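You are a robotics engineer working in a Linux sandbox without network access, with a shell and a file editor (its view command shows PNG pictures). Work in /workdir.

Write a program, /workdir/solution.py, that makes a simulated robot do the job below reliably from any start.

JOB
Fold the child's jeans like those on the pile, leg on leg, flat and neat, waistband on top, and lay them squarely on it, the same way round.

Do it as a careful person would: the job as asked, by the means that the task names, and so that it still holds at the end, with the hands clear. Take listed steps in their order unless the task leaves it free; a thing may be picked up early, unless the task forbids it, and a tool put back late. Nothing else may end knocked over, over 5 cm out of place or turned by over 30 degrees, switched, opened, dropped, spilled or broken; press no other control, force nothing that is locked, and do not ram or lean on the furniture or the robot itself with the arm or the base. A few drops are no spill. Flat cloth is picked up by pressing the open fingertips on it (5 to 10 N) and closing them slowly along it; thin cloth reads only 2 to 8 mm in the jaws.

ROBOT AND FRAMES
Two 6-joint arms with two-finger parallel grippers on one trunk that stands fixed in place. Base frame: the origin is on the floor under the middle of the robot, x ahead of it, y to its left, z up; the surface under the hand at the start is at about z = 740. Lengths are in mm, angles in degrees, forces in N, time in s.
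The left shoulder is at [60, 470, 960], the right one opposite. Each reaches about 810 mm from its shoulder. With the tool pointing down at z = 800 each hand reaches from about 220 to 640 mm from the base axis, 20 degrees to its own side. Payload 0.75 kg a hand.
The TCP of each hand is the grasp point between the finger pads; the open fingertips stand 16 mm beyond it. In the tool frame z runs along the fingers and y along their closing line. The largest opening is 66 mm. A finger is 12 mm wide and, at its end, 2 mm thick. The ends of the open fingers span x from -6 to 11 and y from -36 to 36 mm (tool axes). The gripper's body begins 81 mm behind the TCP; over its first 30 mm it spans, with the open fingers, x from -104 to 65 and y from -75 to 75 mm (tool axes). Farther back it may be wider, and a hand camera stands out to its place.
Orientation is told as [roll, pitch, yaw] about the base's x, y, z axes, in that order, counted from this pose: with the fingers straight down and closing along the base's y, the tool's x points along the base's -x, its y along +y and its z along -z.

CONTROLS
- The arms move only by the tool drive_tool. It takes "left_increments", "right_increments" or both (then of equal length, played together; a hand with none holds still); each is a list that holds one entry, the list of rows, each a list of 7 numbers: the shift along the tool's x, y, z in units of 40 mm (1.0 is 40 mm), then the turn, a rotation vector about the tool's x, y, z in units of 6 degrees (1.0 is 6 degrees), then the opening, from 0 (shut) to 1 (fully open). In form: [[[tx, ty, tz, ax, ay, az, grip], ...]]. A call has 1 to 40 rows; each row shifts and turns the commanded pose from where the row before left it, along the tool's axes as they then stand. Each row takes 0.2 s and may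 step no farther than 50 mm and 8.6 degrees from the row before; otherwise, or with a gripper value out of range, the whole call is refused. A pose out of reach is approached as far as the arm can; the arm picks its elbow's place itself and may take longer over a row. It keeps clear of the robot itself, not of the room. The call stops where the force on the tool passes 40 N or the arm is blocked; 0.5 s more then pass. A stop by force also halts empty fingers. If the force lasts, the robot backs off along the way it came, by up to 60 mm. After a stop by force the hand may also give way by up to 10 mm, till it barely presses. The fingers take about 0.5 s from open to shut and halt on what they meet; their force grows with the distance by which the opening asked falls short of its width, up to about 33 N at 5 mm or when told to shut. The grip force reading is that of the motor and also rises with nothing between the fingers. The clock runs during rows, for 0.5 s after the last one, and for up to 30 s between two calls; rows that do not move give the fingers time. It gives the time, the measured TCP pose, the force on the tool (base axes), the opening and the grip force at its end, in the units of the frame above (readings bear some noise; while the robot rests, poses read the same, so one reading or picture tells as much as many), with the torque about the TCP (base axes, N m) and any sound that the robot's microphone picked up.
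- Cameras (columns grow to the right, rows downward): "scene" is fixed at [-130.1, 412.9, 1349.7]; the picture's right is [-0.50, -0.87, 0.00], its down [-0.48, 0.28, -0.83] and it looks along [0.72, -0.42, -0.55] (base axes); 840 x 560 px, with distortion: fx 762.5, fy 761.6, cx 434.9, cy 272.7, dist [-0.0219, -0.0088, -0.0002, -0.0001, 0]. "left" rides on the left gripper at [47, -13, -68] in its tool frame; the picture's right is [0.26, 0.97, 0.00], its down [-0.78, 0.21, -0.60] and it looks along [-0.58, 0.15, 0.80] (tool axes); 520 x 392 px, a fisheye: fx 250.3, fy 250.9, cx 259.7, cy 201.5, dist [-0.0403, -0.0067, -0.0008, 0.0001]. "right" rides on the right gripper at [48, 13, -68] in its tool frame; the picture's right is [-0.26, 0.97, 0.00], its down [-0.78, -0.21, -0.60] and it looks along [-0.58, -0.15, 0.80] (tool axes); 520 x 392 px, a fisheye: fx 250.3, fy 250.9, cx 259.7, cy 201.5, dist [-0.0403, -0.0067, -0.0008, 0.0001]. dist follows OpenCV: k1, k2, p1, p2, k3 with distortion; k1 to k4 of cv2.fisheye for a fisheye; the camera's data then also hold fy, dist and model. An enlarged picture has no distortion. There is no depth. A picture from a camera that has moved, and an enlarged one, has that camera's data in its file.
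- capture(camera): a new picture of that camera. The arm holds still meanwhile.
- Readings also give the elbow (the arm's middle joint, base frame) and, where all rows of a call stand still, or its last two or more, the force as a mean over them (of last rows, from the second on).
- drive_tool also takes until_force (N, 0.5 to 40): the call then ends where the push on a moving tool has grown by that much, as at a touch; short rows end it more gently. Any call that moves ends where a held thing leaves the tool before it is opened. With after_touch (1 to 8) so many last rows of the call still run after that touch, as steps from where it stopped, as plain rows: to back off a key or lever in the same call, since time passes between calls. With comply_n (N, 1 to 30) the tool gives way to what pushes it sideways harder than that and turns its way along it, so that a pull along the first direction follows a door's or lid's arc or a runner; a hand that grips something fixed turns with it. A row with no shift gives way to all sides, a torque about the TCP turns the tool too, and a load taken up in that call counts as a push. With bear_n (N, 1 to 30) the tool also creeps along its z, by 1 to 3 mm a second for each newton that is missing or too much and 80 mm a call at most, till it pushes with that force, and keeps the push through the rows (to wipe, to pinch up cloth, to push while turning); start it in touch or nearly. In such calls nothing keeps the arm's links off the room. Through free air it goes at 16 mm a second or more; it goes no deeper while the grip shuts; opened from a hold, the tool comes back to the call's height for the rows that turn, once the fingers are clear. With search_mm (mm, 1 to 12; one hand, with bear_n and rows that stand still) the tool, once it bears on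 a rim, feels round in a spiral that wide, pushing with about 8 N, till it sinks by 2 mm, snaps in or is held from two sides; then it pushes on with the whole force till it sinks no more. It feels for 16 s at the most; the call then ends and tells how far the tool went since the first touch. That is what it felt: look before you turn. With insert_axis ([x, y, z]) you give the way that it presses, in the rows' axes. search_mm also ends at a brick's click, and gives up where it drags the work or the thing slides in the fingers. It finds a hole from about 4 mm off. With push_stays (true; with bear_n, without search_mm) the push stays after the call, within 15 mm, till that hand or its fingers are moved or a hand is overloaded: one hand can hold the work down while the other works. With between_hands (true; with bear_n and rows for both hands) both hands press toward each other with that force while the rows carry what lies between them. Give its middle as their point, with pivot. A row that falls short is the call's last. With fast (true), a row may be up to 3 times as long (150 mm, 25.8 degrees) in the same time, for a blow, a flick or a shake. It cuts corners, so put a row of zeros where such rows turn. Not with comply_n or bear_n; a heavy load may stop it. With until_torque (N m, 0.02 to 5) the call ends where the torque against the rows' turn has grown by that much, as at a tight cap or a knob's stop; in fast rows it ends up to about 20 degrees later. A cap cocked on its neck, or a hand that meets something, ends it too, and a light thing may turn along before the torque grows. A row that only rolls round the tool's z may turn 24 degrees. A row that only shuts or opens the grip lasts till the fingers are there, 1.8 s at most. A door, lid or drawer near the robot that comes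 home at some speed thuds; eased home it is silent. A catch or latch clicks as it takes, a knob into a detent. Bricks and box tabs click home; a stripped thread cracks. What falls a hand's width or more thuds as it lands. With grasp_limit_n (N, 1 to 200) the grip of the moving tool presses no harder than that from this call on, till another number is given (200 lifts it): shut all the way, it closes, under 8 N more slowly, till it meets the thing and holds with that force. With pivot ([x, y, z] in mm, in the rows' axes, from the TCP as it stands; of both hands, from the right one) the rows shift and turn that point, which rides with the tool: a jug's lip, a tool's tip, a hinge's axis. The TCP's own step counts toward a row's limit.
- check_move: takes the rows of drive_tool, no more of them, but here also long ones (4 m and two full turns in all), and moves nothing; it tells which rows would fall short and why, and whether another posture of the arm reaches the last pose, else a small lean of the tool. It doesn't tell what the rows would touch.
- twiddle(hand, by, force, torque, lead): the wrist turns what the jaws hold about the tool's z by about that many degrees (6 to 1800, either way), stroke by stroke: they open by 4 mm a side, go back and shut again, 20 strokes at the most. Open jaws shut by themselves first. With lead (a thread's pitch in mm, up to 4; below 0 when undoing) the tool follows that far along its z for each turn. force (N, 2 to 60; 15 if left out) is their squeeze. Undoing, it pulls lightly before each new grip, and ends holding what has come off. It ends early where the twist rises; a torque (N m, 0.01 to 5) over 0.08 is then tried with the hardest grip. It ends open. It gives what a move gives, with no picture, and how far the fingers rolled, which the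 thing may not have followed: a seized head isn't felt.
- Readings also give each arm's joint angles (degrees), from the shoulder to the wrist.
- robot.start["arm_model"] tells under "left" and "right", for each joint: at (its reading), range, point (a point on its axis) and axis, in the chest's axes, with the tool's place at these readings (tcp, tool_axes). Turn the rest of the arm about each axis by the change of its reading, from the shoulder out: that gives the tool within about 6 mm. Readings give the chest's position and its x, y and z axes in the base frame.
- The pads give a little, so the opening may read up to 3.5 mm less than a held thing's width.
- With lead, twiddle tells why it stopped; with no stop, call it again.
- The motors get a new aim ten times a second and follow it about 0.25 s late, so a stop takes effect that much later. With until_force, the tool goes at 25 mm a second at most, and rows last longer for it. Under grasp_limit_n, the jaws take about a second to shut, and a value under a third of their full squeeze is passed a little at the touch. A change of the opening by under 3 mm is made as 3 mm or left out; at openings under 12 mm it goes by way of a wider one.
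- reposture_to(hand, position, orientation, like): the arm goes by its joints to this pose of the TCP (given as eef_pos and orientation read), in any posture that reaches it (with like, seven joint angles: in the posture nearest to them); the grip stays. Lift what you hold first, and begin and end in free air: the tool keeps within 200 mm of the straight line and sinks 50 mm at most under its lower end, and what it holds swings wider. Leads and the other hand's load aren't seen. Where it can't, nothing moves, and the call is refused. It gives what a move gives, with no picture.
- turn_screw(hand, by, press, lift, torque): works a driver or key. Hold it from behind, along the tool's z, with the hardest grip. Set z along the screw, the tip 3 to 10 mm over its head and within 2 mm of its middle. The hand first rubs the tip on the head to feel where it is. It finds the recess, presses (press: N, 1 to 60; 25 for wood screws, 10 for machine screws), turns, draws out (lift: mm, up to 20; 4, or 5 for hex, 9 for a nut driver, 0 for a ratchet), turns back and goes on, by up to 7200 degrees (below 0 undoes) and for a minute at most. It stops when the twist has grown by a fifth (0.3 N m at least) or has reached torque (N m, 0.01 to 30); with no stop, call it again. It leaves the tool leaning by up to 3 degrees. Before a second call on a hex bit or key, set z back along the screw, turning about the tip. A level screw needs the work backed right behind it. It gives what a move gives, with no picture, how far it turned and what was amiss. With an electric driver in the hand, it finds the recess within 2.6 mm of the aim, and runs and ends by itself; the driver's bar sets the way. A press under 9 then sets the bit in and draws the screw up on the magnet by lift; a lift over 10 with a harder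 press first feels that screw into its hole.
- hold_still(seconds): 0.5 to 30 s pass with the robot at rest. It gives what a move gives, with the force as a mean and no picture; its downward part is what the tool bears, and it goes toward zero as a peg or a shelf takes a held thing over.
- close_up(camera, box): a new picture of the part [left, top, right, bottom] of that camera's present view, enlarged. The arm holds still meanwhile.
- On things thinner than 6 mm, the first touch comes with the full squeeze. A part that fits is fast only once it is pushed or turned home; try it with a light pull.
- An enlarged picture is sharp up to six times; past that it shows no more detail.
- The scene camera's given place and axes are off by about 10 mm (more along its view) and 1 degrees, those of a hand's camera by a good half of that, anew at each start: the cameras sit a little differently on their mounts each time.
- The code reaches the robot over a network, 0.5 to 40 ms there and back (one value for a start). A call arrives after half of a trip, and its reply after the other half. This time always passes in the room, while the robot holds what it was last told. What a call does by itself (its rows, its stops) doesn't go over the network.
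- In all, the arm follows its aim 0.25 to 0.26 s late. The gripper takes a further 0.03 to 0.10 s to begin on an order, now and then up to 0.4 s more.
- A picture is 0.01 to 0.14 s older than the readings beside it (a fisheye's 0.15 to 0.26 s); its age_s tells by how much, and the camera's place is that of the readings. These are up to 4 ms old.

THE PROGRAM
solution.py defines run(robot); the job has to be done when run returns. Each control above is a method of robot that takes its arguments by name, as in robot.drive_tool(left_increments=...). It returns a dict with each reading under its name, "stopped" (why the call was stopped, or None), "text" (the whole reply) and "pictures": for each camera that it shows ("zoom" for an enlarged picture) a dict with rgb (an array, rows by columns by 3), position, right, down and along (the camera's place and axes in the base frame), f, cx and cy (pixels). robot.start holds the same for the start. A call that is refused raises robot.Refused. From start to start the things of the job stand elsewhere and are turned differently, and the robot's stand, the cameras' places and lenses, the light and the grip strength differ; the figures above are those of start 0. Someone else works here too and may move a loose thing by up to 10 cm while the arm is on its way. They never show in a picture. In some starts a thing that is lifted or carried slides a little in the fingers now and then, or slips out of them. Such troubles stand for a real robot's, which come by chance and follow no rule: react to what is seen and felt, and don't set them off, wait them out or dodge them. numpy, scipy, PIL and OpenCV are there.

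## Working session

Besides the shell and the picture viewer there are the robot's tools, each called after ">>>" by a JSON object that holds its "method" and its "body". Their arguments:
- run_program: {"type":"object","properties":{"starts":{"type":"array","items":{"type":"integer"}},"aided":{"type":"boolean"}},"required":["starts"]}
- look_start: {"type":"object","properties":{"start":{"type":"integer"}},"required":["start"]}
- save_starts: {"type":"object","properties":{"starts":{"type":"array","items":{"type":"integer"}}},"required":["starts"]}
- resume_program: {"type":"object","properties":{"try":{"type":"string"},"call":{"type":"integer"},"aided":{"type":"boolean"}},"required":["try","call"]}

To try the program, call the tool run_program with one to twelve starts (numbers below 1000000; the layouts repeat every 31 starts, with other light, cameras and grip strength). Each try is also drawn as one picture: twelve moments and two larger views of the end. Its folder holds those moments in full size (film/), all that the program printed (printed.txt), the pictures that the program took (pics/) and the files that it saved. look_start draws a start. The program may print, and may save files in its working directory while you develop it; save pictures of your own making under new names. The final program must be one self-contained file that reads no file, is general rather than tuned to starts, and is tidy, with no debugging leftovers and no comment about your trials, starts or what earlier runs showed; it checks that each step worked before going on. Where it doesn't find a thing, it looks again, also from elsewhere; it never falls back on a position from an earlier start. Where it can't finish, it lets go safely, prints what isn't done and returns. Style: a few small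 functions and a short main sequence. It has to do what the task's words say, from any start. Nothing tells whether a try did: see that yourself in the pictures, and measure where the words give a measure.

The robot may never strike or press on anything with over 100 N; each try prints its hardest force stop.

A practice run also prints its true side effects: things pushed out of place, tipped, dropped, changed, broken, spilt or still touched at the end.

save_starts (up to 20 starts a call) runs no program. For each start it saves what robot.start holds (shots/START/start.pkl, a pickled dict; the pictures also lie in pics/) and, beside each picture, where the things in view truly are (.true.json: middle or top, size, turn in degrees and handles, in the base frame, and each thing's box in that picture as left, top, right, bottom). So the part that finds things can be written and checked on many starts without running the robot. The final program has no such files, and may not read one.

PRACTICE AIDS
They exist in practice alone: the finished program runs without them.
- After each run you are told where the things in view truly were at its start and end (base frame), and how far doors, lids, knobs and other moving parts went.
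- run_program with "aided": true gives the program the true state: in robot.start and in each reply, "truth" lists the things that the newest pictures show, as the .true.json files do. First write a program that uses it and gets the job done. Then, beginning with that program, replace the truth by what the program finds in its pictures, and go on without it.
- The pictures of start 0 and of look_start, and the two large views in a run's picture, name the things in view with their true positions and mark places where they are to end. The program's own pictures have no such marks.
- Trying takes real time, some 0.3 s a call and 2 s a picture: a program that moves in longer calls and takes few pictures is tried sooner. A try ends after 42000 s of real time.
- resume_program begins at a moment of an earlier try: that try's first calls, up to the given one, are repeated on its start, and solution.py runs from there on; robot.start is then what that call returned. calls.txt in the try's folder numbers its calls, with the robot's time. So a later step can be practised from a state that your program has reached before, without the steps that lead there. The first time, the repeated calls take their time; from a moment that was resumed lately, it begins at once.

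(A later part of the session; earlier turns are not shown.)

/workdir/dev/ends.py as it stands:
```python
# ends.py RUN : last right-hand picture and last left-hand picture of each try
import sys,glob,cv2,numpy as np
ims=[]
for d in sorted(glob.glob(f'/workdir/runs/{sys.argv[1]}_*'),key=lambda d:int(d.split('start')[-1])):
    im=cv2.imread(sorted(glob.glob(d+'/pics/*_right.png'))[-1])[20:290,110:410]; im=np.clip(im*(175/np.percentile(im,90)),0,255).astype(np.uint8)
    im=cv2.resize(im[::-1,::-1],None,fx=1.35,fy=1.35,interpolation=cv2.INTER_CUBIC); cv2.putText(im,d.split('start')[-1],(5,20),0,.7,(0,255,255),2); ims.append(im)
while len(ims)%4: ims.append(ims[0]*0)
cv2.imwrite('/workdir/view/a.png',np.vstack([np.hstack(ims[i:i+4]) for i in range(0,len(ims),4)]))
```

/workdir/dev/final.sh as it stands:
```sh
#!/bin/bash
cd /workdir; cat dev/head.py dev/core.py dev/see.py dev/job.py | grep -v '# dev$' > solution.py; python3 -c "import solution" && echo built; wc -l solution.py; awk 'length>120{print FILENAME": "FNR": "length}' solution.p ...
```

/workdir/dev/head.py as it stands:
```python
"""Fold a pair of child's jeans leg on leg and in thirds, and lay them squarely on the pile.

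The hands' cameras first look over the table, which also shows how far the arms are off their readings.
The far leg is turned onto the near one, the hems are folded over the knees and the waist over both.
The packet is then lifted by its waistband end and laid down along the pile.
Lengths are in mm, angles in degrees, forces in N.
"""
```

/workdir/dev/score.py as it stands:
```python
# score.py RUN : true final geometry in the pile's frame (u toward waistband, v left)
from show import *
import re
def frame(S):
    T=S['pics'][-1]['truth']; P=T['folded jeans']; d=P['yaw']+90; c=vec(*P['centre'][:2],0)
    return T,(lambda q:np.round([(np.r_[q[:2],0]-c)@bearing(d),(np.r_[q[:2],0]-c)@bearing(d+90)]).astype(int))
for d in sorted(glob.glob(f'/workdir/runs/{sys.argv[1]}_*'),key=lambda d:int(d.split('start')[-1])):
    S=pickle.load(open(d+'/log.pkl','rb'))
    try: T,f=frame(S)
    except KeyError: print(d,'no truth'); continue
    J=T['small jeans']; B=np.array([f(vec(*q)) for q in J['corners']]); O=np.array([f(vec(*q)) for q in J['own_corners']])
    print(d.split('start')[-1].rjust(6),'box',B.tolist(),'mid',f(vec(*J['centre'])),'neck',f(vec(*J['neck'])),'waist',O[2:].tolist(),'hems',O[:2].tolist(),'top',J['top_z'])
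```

```bash
cd /workdir/dev; for d in ../runs/042_*; do echo ${d##*start} $(grep -E "scooped|LAYER|TROUBLE" $d/log.txt | awk '/scooped/{print substr($2,1,1), "sw", $7, "w", $9 " |"} /LAYER|TROUBLE/{print $2}'); done; python3 score.py 042; python3 pk.py 042 224,317,255,286,322,229,353,328,359,297,368,275; cp ../view/a.png ../view/b.png; python3 flap.py 042 pic | tail -16
```

```text
224 l sw 0.0 w 4.6 | r sw 0.0 w 3.6 | r sw 0.0 w 13.4 |
229 l sw -24.0 w 4.2 | r sw 26.0 w 4.4 | r sw 0.0 w 13.9 |
255 l sw -0.0 w 4.2 | r sw 0.0 w 3.4 | r sw 0.0 w 13.7 |
275 l sw -32.0 w 6.3 | r sw 10.0 w 3.3 | LAYER r sw 10.0 w 5.0 | r sw 0.0 w 12.9 |
286 l sw 0.0 w 4.2 | r sw 0.0 w 3.2 | r sw 0.0 w 13.1 |
297 l sw 0.0 w 4.4 | r sw 16.0 w 3.3 | r sw 0.0 w 13.3 |
317 l sw 0.0 w 4.5 | r sw 0.0 w 3.5 | r sw 0.0 w 14.7 |
322 l sw -26.0 w 5.4 | r sw 24.0 w 3.2 | LAYER r sw 24.0 w 3.2 | LAYER r sw 24.0 w 3.7 | r sw 0.0 w 12.1 |
328 l sw 0.0 w 4.2 | r sw 14.0 w 4.5 | r sw 0.0 w 12.9 |
353 l sw -22.0 w 5.5 | r sw 28.0 w 4.6 | r sw 0.0 w 12.8 |
359 l sw 0.0 w 4.3 | r sw 20.0 w 3.3 | LAYER r sw 20.0 w 4.3 | r sw 0.0 w 12.9 |
368 l sw -32.0 w 5.4 | r sw 16.0 w 3.2 | LAYER r sw 16.0 w 3.2 | LAYER r sw 16.0 w 4.8 | r sw 0.0 w 12.6 |
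   224 box [[128, -79], [116, 84], [-108, 74], [-109, -87]] mid [17 -4] neck [114  81] waist [[117, -25], [104, -36]] hems [[-22, -68], [-34, -61]] top 843.0
   229 box [[117, -74], [108, 97], [-116, 88], [-105, -79]] mid [10  3] neck [107  96] waist [[117, -13], [100, -21]] hems [[-31, -73], [-33, -78]] top 837.0
   255 box [[123, -74], [108, 87], [-116, 72], [-115, -87]] mid [11 -3] neck [108  83] waist [[115, -19], [99, -34]] hems [[-25, -68], [-33, -66]] top 841.0
   275 box [[122, -80], [108, 94], [-113, 77], [-113, -89]] mid [ 9 -6] neck [103  81] waist [[117, 1], [101, -31]] hems [[-29, -97], [-32, -87]] top 834.0
   286 box [[122, -79], [110, 88], [-113, 75], [-115, -85]] mid [11 -2] neck [108  83] waist [[113, -17], [99, -34]] hems [[-31, -72], [-37, -68]] top 841.0
   297 box [[114, -83], [109, 89], [-119, 75], [-107, -91]] mid [11 -7] neck [109  89] waist [[120, -26], [102, -27]] hems [[-25, -79], [-30, -75]] top 841.0
   317 box [[119, -80], [111, 90], [-111, 75], [-111, -86]] mid [11 -3] neck [109  86] waist [[118, -12], [102, -31]] hems [[-38, -72], [-38, -68]] top 844.0
   322 box [[117, -77], [113, 93], [-114, 83], [-112, -75]] mid [13 -1] neck [111  89] waist [[121, -10], [105, -24]] hems [[-23, -83], [-29, -84]] top 843.0
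   328 box [[126, -72], [107, 92], [-115, 77], [-115, -84]] mid [10 -3] neck [105  87] waist [[114, -12], [97, -31]] hems [[-27, -94], [-34, -82]] top 843.0
   353 box [[123, -67], [102, 92], [-121, 79], [-116, -81]] mid [ 7 -2] neck [100  90] waist [[110, -16], [97, -25]] hems [[-31, -78], [-40, -70]] top 839.0
   359 box [[112, -80], [115, 87], [-114, 81], [-105, -87]] mid [10 -5] neck [115  87] waist [[120, -31], [106, -25]] hems [[-35, -77], [-44, -77]] top 844.0
   368 box [[126, -74], [106, 88], [-111, 77], [-109, -84]] mid [12 -5] neck [102  83] waist [[116, -12], [96, -33]] hems [[-35, -80], [-34, -76]] top 838.0
swerveR swerveL dir heldv waistv Edir hem_u knee body flap OVER run start L
[[   0    0  -83  -33   26  -88  153  -98  -96  -97    0   42  286    7]
 [   0    0  -82  -32   27  -88  149  -98  -93  -94   -1   42  255    7]
 [   0    0  -82  -33   26  -88  149  -94  -91  -93    1   42  224    7]
 [   0    0  -81  -36   26  -87  158 -104  -97  -98   -2   42  317    7]
 [  10  -32  -95  -42   28  -92  142  -91  -94 -103   10   42  275   27]
 [  14    0  -97  -44   29  -91  151  -88  -90 -100   11   42  328   18]
 [  16    0  -98  -32   31  -90  149  -91  -90  -90    0   42  297   18]
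 [  16  -32  -97  -31   25  -90  156  -87  -88  -90    2   42  368   27]
 [  20    0  -98  -28   29  -89  159  -88  -90  -92    2   42  359   18]
 [  24  -26  -99  -31   23  -90  144  -81  -86  -91    7   42  322   12]
 [  26  -24  -99  -29   26  -90  144  -87  -90  -95    6   42  229   12]
 [  28  -22 -100  -30   23  -89  147  -85  -88  -87    0   42  353   12]]
over 3.127764183097837 4.378395020389612
fit 1,swR,swL,dir,heldv [-0.79, 0.14, -0.06, -0.14, -0.68] se [2.76, 0.26, 0.06, 0.33, 0.19] res 2.171496170830597
```

View /workdir/view/b.png

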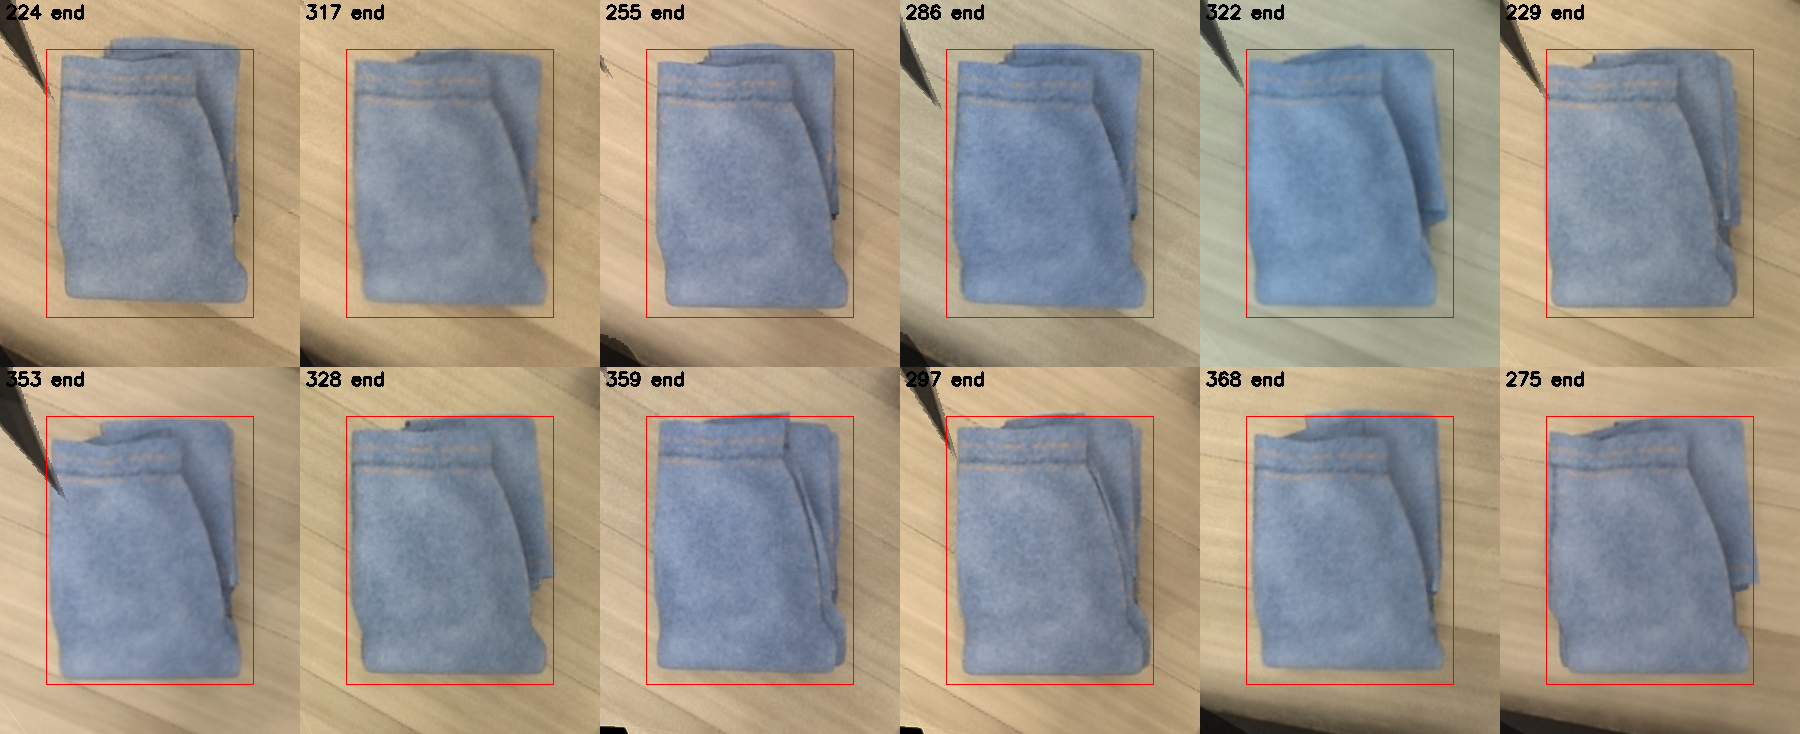

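View /workdir/view/a.png

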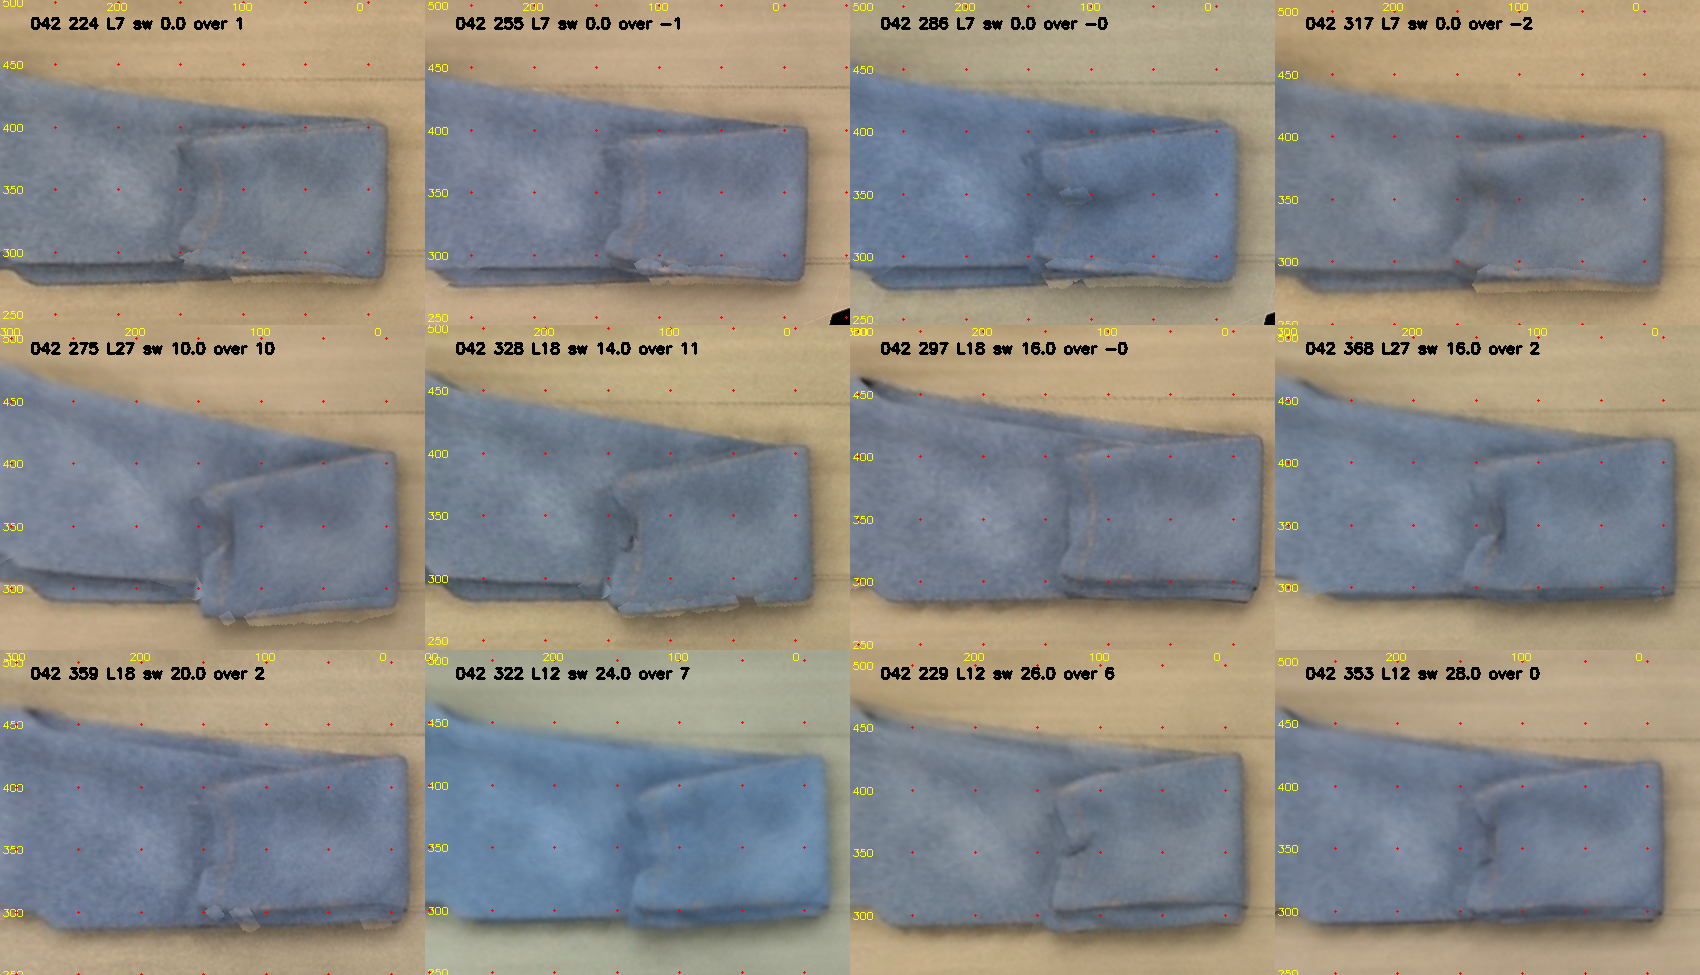

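```bash
cd /workdir/dev; python3 flap.py 026,027,028,030,036 | tail -2; python3 flap.py 038,040,042 | awk '{gsub(/[][]/,""); print}' | sort -k4 -n | tail -42
```

```text
over 9.812189439828156 4.240370720637869
fit 1,swR,swL,dir,heldv [8.84, -0.03, -0.06, -0.13, 0.05] se [0.69, 0.1, 0.04, 0.11, 0.15] res 4.028495515825163
   14    0  -97  -44   29  -91  151  -88  -90 -100   11   42  328   18
   18  -32  -96  -44   32  -92  134  -90  -92 -101   10   38  275   27
   10  -32  -95  -42   28  -92  142  -91  -94 -103   10   42  275   27
    0    0  -81  -36   26  -87  158 -104  -97  -98   -2   42  317    7
    0    0  -87  -35   27  -90  155  -94  -95  -93   -1   38  242   25
    0  -30  -90  -35   24  -90  148  -95  -93  -93   -1   38  250    2
   12    0  -97  -35   27  -90  103  -87  -93 -101   11   40  328   18
   18  -32  -96  -35   26  -92  137  -86  -88  -90    3   38  244   27
    0    0  -93  -34   28  -88  141  -99  -96  -97    0   40  311    1
    2  -22 -100  -34   24  -90  140  -92  -93  -95    2   40  334   24
    0    0  -81  -33   31  -88  148  -91  -92  -91    0   40  317    7
    0    0  -82  -33   26  -88  149  -94  -91  -93    1   42  224    7
    0    0  -83  -33   26  -88  153  -98  -96  -97    0   42  286    7
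    0    0  -80  -32   25  -88  145  -92  -93  -94    2   38  233   16
    0    0  -82  -32   27  -88  149  -98  -93  -94   -1   42  255    7
    0  -30  -90  -32   24  -89  145  -86  -89  -90    2   38  238   21
   16    0  -98  -32   31  -90  149  -91  -90  -90    0   42  297   18
   16  -32  -97  -32   25  -91  140  -87  -86  -89    3   38 2042   27
   28  -24  -99  -32   25  -90  144  -86  -89  -90    3   40  353   12
    0    0  -82  -31   29  -90  146  -82  -89  -89    3   38  224    7
   16  -32  -97  -31   25  -90  156  -87  -88  -90    2   42  368   27
   24  -26  -99  -31   23  -90  144  -81  -86  -91    7   42  322   12
   26  -20  -98  -31   28  -90  142  -84  -85  -92    8   40  384   12
    0  -26  -87  -30   22  -90  140  -88  -89  -93    5   38  231   14
   24  -26  -99  -30   29  -92  125  -83  -86  -90    5   38  229   12
   28  -22 -100  -30   23  -89  147  -85  -88  -87    0   42  353   12
   24  -26  -98  -29   25  -92  134  -85  -88  -93    6   40  415   12
   26  -24  -99  -29   26  -90  144  -87  -90  -95    6   42  229   12
   20    0  -98  -28   29  -89  159  -88  -90  -92    2   42  359   18
    6  -22 -101  -27   21  -90  147  -88  -89  -93    4   38  241   24
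   16  -28  -97  -27   26  -91  143  -83  -88  -92    6   40  337   27
   18    0  -99  -27   26  -87  162  -94  -94  -95    1   38  235   18
   0    0  -99  -26   23  -88  143  -87  -91  -93    3   40  325   15
   20  -32  -98  -26   25  -90  149  -88  -90  -90    1   40  368   27
   22    0 -100  -25   27  -87  135  -91  -89  -91    1   40  359   18
   22  -28  -98  -21   25  -91  140  -83  -86  -94    9   40  322   12
over 3.4285571676135 3.66210536572818
swerveR swerveL dir heldv waistv Edir hem_u knee body flap OVER run start L
fit 1,swR,swL,dir,heldv 1.37, 0.07, -0.04, -0.18, -0.29 se 0.86, 0.07, 0.04, 0.11, 0.11 res 2.8955500031773562
```

```bash
cd /workdir/dev; ./final.sh; cd ..; grep -nE "dev|note\(|tag\(|once\(|seen\(|SAVE|truth|open\(|pickle|start [0-9]|trial" solution.py; python3 -m pyflakes solution.py 2>&1 | head; diff dev/solution_037.py solution.py; cp solution.py dev/solution_043.py
```

```text
built
998 solution.py
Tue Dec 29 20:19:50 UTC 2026
python3.13: No module named pyflakes
597a598
> SAG = {"left": 1.5, "right": 0.0}  # how far each arm sinks as it slides
687a689,696
> def draw_back(arms, hand, depth):
>     """Open a hand that has scooped so deep and take it out from under the cloth."""
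>     tip, axes = arms.goal[hand]
>     tip = tip - (depth + 22) * bearing(heading(axes[:, 2])) + 22 * UP
>     arms.set_grip({hand: 1.0})
>     arms.move({hand: [(tip, axes), (tip + 40 * UP, axes)]}, step=15)
> 
> 
703c712
<     tip = arms.goal[hand][0] + 0.3 * (arms.reply[hand + "_wrist_force"][2] - 4) * UP
---
>     tip = arms.goal[hand][0] + (0.3 * (arms.reply[hand + "_wrist_force"][2] - 4) + SAG[hand]) * UP
705c714,715
<     arms.move({hand: [(tip + gap * ahead, axes), (tip + (gap + depth) * ahead + 3 * UP, axes)]}, step=7)
---
>     way = [tip + gap * ahead, tip + (gap + depth) * ahead + (3 + SAG[hand]) * UP]
>     arms.move({hand: [(point, axes) for point in way]}, step=7)
708,709c718
<         arms.set_grip({hand: 1.0})
<         arms.move({hand: approach[::-1]}, step=15)
---
>         draw_back(arms, hand, depth)
713a723,740
> def layer_left_behind(arms, hand):
>     """Whether cloth still lies on the table under the shut fingers."""
>     tip, axes = arms.pose(hand)
>     ahead, aside = bearing(heading(axes[:, 2])), bearing(heading(axes[:, 0]))
>     points = tip * [1, 1, 0] + grid(range(-22, -11), range(3, 14), TABLE + 1) @ [ahead, aside, UP]
>     return sample(arms.picture(hand), points)[0][..., 0].mean() > 0.4
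> 
> 
> def scoop_end(arms, hand, strip, wall, thickness):
>     """Scoop up the hand's end of the strip, anew if its lowest layer stays behind; return the (u, v) held."""
>     for _ in range(4):
>         held = scoop(arms, hand, strip, wall, END_DEPTH, thickness)
>         if not layer_left_behind(arms, hand):
>             return held
>         draw_back(arms, hand, END_DEPTH)
>     return scoop(arms, hand, strip, wall, END_DEPTH, thickness)
> 
> 
837c864
<             return strip, scoop(arms, "right", strip, wall, END_DEPTH, 2.5)
---
>             return strip, scoop_end(arms, "right", strip, wall, 2.5)
857c884
<     turn_over(arms, "right", lane, lane.at(2 * lane.length - u, v - 9, 26), 55)
---
>     turn_over(arms, "right", lane, lane.at(2 * lane.length - u, v - 1, 26), 55)
867c894
<     turn_over(arms, "left", strip, strip.at(strip.length - u + 2, v - 1, 38), 135)
---
>     turn_over(arms, "left", strip, strip.at(strip.length - u + 2, v - 3, 38), 135)
873c900
<     waist = scoop(arms, "left", strip, wall, END_DEPTH, 3.0)
---
>     waist = scoop_end(arms, "left", strip, wall, 3.0)
881c908
< TWIST, SWAY = 2.5, 3  # how far the hanging packet turns in the fingers and swings aside
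---
> TWIST, SWAY = 2.5, 6  # how far the hanging packet turns in the fingers and swings aside
```

>>> {"method": "run_program", "body": {"starts": [2048,2049,2050,2051,2052,2053,2054,2055,2056,2057,2058,2059]}}

```text
start 2048: the program ran to its end; ended at 173 s after 140 calls; force stops 0; side effects: none; picture: runs/043_start2048/film.png
truly, at the start (base frame, mm): small jeans middle [417.0, 137.0, 744.0], its own corners (two of the hem, then the upper outer ends) [[223.0, -179.0, 749.0], [598.0, -186.0, 749.0], [551.0, 459.0, 748.0], [299.0, 463.0, 751.0]], the middle of its top edge [423.0, 462.0, 742.0], 100% lying open; folded jeans middle [510.0, -291.0, 779.0], turned -89.0 degrees; folded jeans middle [506.0, -293.0, 753.0], turned -92.0 degrees
truly, at the end (base frame, mm): small jeans middle [517.0, -289.0, 805.0], its own corners (two of the hem, then the upper outer ends) [[482.0, -365.0, 818.0], [481.0, -368.0, 804.0], [629.0, -290.0, 825.0], [609.0, -320.0, 831.0]], the middle of its top edge [611.0, -207.0, 823.0], 25% lying open; folded jeans middle [510.0, -291.0, 779.0], turned -89.0 degrees; folded jeans middle [506.0, -293.0, 753.0], turned -92.0 degrees; soap bar middle [762.0, -460.0, 754.0], turned -88.0 degrees
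Done

start 2049: the program ran to its end; ended at 157 s after 121 calls; force stops 0; side effects: none; picture: runs/043_start2049/film.png
truly, at the start (base frame, mm): small jeans middle [441.0, 149.0, 744.0], its own corners (two of the hem, then the upper outer ends) [[307.0, -196.0, 749.0], [677.0, -137.0, 749.0], [516.0, 490.0, 748.0], [268.0, 449.0, 751.0]], the middle of its top edge [390.0, 470.0, 742.0], 100% lying open; folded jeans middle [396.0, -327.0, 779.0], turned -87.0 degrees; folded jeans middle [389.0, -330.0, 753.0], turned -89.0 degrees
truly, at the end (base frame, mm): small jeans middle [400.0, -339.0, 806.0], its own corners (two of the hem, then the upper outer ends) [[372.0, -408.0, 816.0], [367.0, -409.0, 803.0], [504.0, -361.0, 825.0], [487.0, -367.0, 838.0]], the middle of its top edge [494.0, -250.0, 820.0], 23% lying open; folded jeans middle [396.0, -327.0, 779.0], turned -87.0 degrees; folded jeans middle [389.0, -330.0, 753.0], turned -89.0 degrees
Done

start 2050: the program ran to its end; ended at 155 s after 116 calls; force stops 0; side effects: none; picture: runs/043_start2050/film.png
truly, at the start (base frame, mm): small jeans middle [447.0, 169.0, 744.0], its own corners (two of the hem, then the upper outer ends) [[230.0, -132.0, 749.0], [604.0, -166.0, 749.0], [603.0, 480.0, 748.0], [353.0, 503.0, 751.0]], the middle of its top edge [477.0, 493.0, 742.0], 100% lying open; folded jeans middle [432.0, -312.0, 779.0], turned -63.0 degrees; folded jeans middle [427.0, -321.0, 753.0], turned -66.0 degrees
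truly, at the end (base frame, mm): small jeans middle [438.0, -315.0, 806.0], its own corners (two of the hem, then the upper outer ends) [[449.0, -402.0, 819.0], [441.0, -398.0, 798.0], [541.0, -272.0, 823.0], [541.0, -299.0, 836.0]], the middle of its top edge [497.0, -193.0, 821.0], 25% lying open; folded jeans middle [432.0, -312.0, 779.0], turned -63.0 degrees; folded jeans middle [427.0, -321.0, 753.0], turned -66.0 degrees; soap bar middle [762.0, -460.0, 754.0], turned -88.0 degrees
Done

start 2051: the program ran to its end; ended at 169 s after 130 calls; force stops 0; side effects: none; picture: runs/043_start2051/film.png
truly, at the start (base frame, mm): small jeans middle [412.0, 120.0, 744.0], its own corners (two of the hem, then the upper outer ends) [[216.0, -194.0, 749.0], [591.0, -204.0, 749.0], [548.0, 441.0, 748.0], [297.0, 447.0, 751.0]], the middle of its top edge [420.0, 445.0, 742.0], 100% lying open; folded jeans middle [465.0, -382.0, 779.0], turned -114.0 degrees; folded jeans middle [458.0, -388.0, 753.0], turned -116.0 degrees
truly, at the end (base frame, mm): small jeans middle [474.0, -394.0, 806.0], its own corners (two of the hem, then the upper outer ends) [[411.0, -451.0, 823.0], [411.0, -446.0, 803.0], [571.0, -443.0, 827.0], [547.0, -458.0, 839.0]], the middle of its top edge [599.0, -358.0, 820.0], 24% lying open; folded jeans middle [465.0, -382.0, 779.0], turned -114.0 degrees; folded jeans middle [458.0, -388.0, 753.0], turned -116.0 degrees; soap bar middle [762.0, -510.0, 754.0], turned -88.0 degrees
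Done

start 2052: the program ran to its end; ended at 151 s after 116 calls; force stops 0; side effects: none; picture: runs/043_start2052/film.png
truly, at the start (base frame, mm): small jeans middle [382.0, 108.0, 744.0], its own corners (two of the hem, then the upper outer ends) [[207.0, -218.0, 749.0], [582.0, -204.0, 749.0], [497.0, 437.0, 748.0], [246.0, 427.0, 751.0]], the middle of its top edge [370.0, 433.0, 742.0], 100% lying open; pitcher middle [703.0, 510.0, 825.0], turned -99.0 degrees; folded jeans middle [412.0, -351.0, 779.0], turned -79.0 degrees
truly, at the end (base frame, mm): small jeans middle [422.0, -349.0, 806.0], its own corners (two of the hem, then the upper outer ends) [[397.0, -420.0, 816.0], [393.0, -428.0, 804.0], [526.0, -362.0, 824.0], [511.0, -365.0, 837.0]], the middle of its top edge [503.0, -249.0, 819.0], 23% lying open; folded jeans middle [412.0, -351.0, 779.0], turned -79.0 degrees; folded jeans middle [404.0, -358.0, 753.0], turned -82.0 degrees; soap bar middle [712.0, -510.0, 754.0], turned -88.0 degrees
Done

start 2053: the program ran to its end; ended at 167 s after 130 calls; force stops 0; side effects: none; picture: runs/043_start2053/film.png
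truly, at the start (base frame, mm): small jeans middle [413.0, 95.0, 744.0], its own corners (two of the hem, then the upper outer ends) [[283.0, -252.0, 749.0], [653.0, -188.0, 749.0], [484.0, 437.0, 748.0], [236.0, 393.0, 751.0]], the middle of its top edge [358.0, 416.0, 742.0], 100% lying open; pitcher middle [753.0, 510.0, 825.0], turned -99.0 degrees; folded jeans middle [403.0, -388.0, 779.0], turned -63.0 degrees
truly, at the end (base frame, mm): small jeans middle [418.0, -383.0, 806.0], its own corners (two of the hem, then the upper outer ends) [[405.0, -464.0, 820.0], [406.0, -457.0, 804.0], [517.0, -349.0, 822.0], [509.0, -371.0, 835.0]], the middle of its top edge [465.0, -263.0, 818.0], 23% lying open; folded jeans middle [403.0, -388.0, 779.0], turned -63.0 degrees; folded jeans middle [399.0, -397.0, 753.0], turned -65.0 degrees
Done

start 2054: the program ran to its end; ended at 178 s after 138 calls; force stops 0; side effects: none; picture: runs/043_start2054/film.png
truly, at the start (base frame, mm): small jeans middle [400.0, 178.0, 744.0], its own corners (two of the hem, then the upper outer ends) [[253.0, -162.0, 749.0], [626.0, -116.0, 749.0], [487.0, 516.0, 748.0], [238.0, 484.0, 751.0]], the middle of its top edge [361.0, 501.0, 742.0], 100% lying open; folded jeans middle [351.0, -308.0, 779.0], turned -78.0 degrees; folded jeans middle [343.0, -316.0, 753.0], turned -81.0 degrees
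truly, at the end (base frame, mm): small jeans middle [364.0, -310.0, 806.0], its own corners (two of the hem, then the upper outer ends) [[342.0, -397.0, 824.0], [334.0, -393.0, 802.0], [468.0, -297.0, 823.0], [457.0, -318.0, 835.0]], the middle of its top edge [439.0, -205.0, 819.0], 24% lying open; folded jeans middle [351.0, -308.0, 779.0], turned -78.0 degrees; folded jeans middle [343.0, -316.0, 753.0], turned -81.0 degrees
Done

start 2055: the program ran to its end; ended at 152 s after 119 calls; force stops 0; side effects: none; picture: runs/043_start2055/film.png
truly, at the start (base frame, mm): small jeans middle [418.0, 76.0, 745.0], its own corners (two of the hem, then the upper outer ends) [[245.0, -251.0, 749.0], [618.0, -236.0, 749.0], [532.0, 404.0, 748.0], [282.0, 394.0, 751.0]], the middle of its top edge [405.0, 400.0, 742.0], 100% lying open; folded jeans middle [400.0, -358.0, 779.0], turned -110.0 degrees; pitcher middle [753.0, 510.0, 825.0], turned -99.0 degrees; folded jeans middle [394.0, -365.0, 753.0], turned -112.0 degrees
truly, at the end (base frame, mm): small jeans middle [406.0, -364.0, 806.0], its own corners (two of the hem, then the upper outer ends) [[364.0, -434.0, 824.0], [364.0, -423.0, 803.0], [500.0, -407.0, 822.0], [480.0, -425.0, 833.0]], the middle of its top edge [526.0, -319.0, 821.0], 25% lying open; folded jeans middle [400.0, -358.0, 779.0], turned -110.0 degrees; folded jeans middle [394.0, -365.0, 753.0], turned -112.0 degrees
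Done

start 2056: the program ran to its end; ended at 151 s after 113 calls; force stops 0; side effects: none; picture: runs/043_start2056/film.png
truly, at the start (base frame, mm): small jeans middle [461.0, 131.0, 744.0], its own corners (two of the hem, then the upper outer ends) [[303.0, -204.0, 749.0], [677.0, -171.0, 749.0], [559.0, 466.0, 748.0], [309.0, 443.0, 751.0]], the middle of its top edge [432.0, 455.0, 742.0], 100% lying open; folded jeans middle [502.0, -327.0, 779.0], turned -96.0 degrees; folded jeans middle [498.0, -333.0, 753.0], turned -99.0 degrees
truly, at the end (base frame, mm): small jeans middle [511.0, -329.0, 806.0], its own corners (two of the hem, then the upper outer ends) [[471.0, -400.0, 820.0], [462.0, -390.0, 804.0], [617.0, -361.0, 827.0], [603.0, -362.0, 840.0]], the middle of its top edge [623.0, -249.0, 811.0], 23% lying open; folded jeans middle [502.0, -327.0, 779.0], turned -96.0 degrees; folded jeans middle [498.0, -333.0, 753.0], turned -99.0 degrees; soap bar middle [812.0, -460.0, 754.0], turned -88.0 degrees
Done

start 2057: the program ran to its end; ended at 150 s after 115 calls; force stops 0; side effects: none; picture: runs/043_start2057/film.png
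truly, at the start (base frame, mm): small jeans middle [516.0, 76.0, 744.0], its own corners (two of the hem, then the upper outer ends) [[307.0, -230.0, 749.0], [681.0, -255.0, 749.0], [665.0, 391.0, 748.0], [414.0, 408.0, 751.0]], the middle of its top edge [538.0, 400.0, 742.0], 100% lying open; folded jeans middle [465.0, -392.0, 779.0], turned -92.0 degrees; folded jeans middle [462.0, -397.0, 753.0], turned -94.0 degrees
truly, at the end (base frame, mm): small jeans middle [472.0, -394.0, 806.0], its own corners (two of the hem, then the upper outer ends) [[429.0, -468.0, 822.0], [421.0, -459.0, 805.0], [580.0, -423.0, 826.0], [568.0, -417.0, 841.0]], the middle of its top edge [580.0, -305.0, 807.0], 23% lying open; folded jeans middle [465.0, -392.0, 779.0], turned -92.0 degrees; folded jeans middle [462.0, -397.0, 753.0], turned -94.0 degrees
Done

start 2058: the program ran to its end; ended at 157 s after 119 calls; force stops 0; side effects: none; picture: runs/043_start2058/film.png
truly, at the start (base frame, mm): small jeans middle [408.0, 134.0, 744.0], its own corners (two of the hem, then the upper outer ends) [[180.0, -159.0, 749.0], [553.0, -207.0, 749.0], [576.0, 439.0, 748.0], [327.0, 471.0, 751.0]], the middle of its top edge [449.0, 456.0, 742.0], 100% lying open; folded jeans middle [478.0, -403.0, 779.0], turned -68.0 degrees; folded jeans middle [473.0, -412.0, 753.0], turned -71.0 degrees
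truly, at the end (base frame, mm): small jeans middle [486.0, -401.0, 806.0], its own corners (two of the hem, then the upper outer ends) [[491.0, -487.0, 819.0], [479.0, -482.0, 803.0], [592.0, -373.0, 826.0], [581.0, -388.0, 840.0]], the middle of its top edge [546.0, -283.0, 818.0], 24% lying open; folded jeans middle [478.0, -403.0, 779.0], turned -68.0 degrees; folded jeans middle [473.0, -412.0, 753.0], turned -71.0 degrees; soap bar middle [762.0, -510.0, 754.0], turned -88.0 degrees
Done

start 2059: the program ran to its end; ended at 151 s after 115 calls; force stops 0; side effects: none; picture: runs/043_start2059/film.png
truly, at the start (base frame, mm): small jeans middle [499.0, 120.0, 744.0], its own corners (two of the hem, then the upper outer ends) [[322.0, -205.0, 749.0], [697.0, -193.0, 749.0], [616.0, 448.0, 748.0], [365.0, 440.0, 751.0]], the middle of its top edge [489.0, 445.0, 742.0], 100% lying open; folded jeans middle [577.0, -377.0, 779.0], turned -84.0 degrees; folded jeans middle [569.0, -381.0, 753.0], turned -86.0 degrees
truly, at the end (base frame, mm): small jeans middle [588.0, -377.0, 805.0], its own corners (two of the hem, then the upper outer ends) [[571.0, -461.0, 824.0], [560.0, -454.0, 801.0], [694.0, -380.0, 824.0], [685.0, -393.0, 836.0]], the middle of its top edge [680.0, -279.0, 816.0], 25% lying open; folded jeans middle [577.0, -377.0, 779.0], turned -84.0 degrees; folded jeans middle [569.0, -381.0, 753.0], turned -86.0 degrees; soap bar middle [862.0, -510.0, 754.0], turned -88.0 degrees
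Done
```

```bash
cd /workdir/dev; cat j2.py; python3 j2.py <<'E'
2048 517 -289 482 -365 481 -368 629 -290 609 -320 611 -207 510 -291 -89
2049 400 -339 372 -408 367 -409 504 -361 487 -367 494 -250 396 -327 -87
2050 438 -315 449 -402 441 -398 541 -272 541 -299 497 -193 432 -312 -63
2051 474 -394 411 -451 411 -446 571 -443 547 -458 599 -358 465 -382 -114
2052 422 -349 397 -420 393 -428 526 -362 511 -365 503 -249 412 -351 -79
2053 418 -383 405 -464 406 -457 517 -349 509 -371 465 -263 403 -388 -63
2054 364 -310 342 -397 334 -393 468 -297 457 -318 439 -205 351 -308 -78
2055 406 -364 364 -434 364 -423 500 -407 480 -425 526 -319 400 -358 -110
2056 511 -329 471 -400 462 -390 617 -361 603 -362 623 -249 502 -327 -96
2057 472 -394 429 -468 421 -459 580 -423 568 -417 580 -305 465 -392 -92
2058 486 -401 491 -487 479 -482 592 -373 581 -388 546 -283 478 -403 -68
2059 588 -377 571 -461 560 -454 694 -380 685 -393 680 -279 577 -377 -84
E
python3 ends.py 043
```

```text
# j2.py : lines "start  mid hem hem waist waist neck  pile x y yaw" (x y pairs)
import sys,numpy as np
REF=np.array([(8,-4),(-24,-85),(-26,-79),(116,-18),(102,-31),(110,83)])
for l in sys.stdin:
    n=[float(x) for x in l.split()]
    if not n: continue
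    P=np.array(n[1:13]).reshape(6,2)-n[13:15]; a=np.radians(n[15]+90); Q=P@[[np.cos(a),-np.sin(a)],[np.sin(a),np.cos(a)]]
    print(int(n[0]),Q.round().astype(int).tolist(),'worst',round(np.abs(Q-REF).max()))
2048 [[7, 2], [-29, -74], [-30, -76], [119, -1], [98, -31], [102, 82]] worst 17
2049 [[3, -12], [-28, -80], [-33, -80], [106, -40], [89, -45], [102, 72]] worst 22
2050 [[4, -5], [-26, -88], [-31, -81], [115, -14], [103, -38], [112, 77]] worst 7
2051 [[13, -7], [-21, -85], [-23, -80], [122, -13], [106, -36], [113, 76]] worst 7
2052 [[10, 0], [-28, -65], [-33, -72], [110, -33], [95, -33], [109, 83]] worst 20
2053 [[16, -2], [-33, -69], [-29, -63], [119, -17], [102, -33], [112, 83]] worst 16
2054 [[12, -5], [-27, -85], [-34, -80], [117, -14], [102, -32], [107, 82]] worst 8
2055 [[8, -4], [-8, -84], [-12, -73], [111, -12], [98, -36], [105, 80]] worst 16
2056 [[9, -1], [-23, -76], [-33, -67], [118, -22], [104, -24], [112, 90]] worst 12
2057 [[7, -2], [-33, -77], [-42, -68], [116, -27], [104, -21], [112, 91]] worst 16
2058 [[8, -1], [-19, -83], [-29, -74], [117, -15], [101, -25], [108, 86]] worst 6
2059 [[11, -1], [-15, -83], [-25, -75], [116, -15], [106, -27], [113, 87]] worst 9
```

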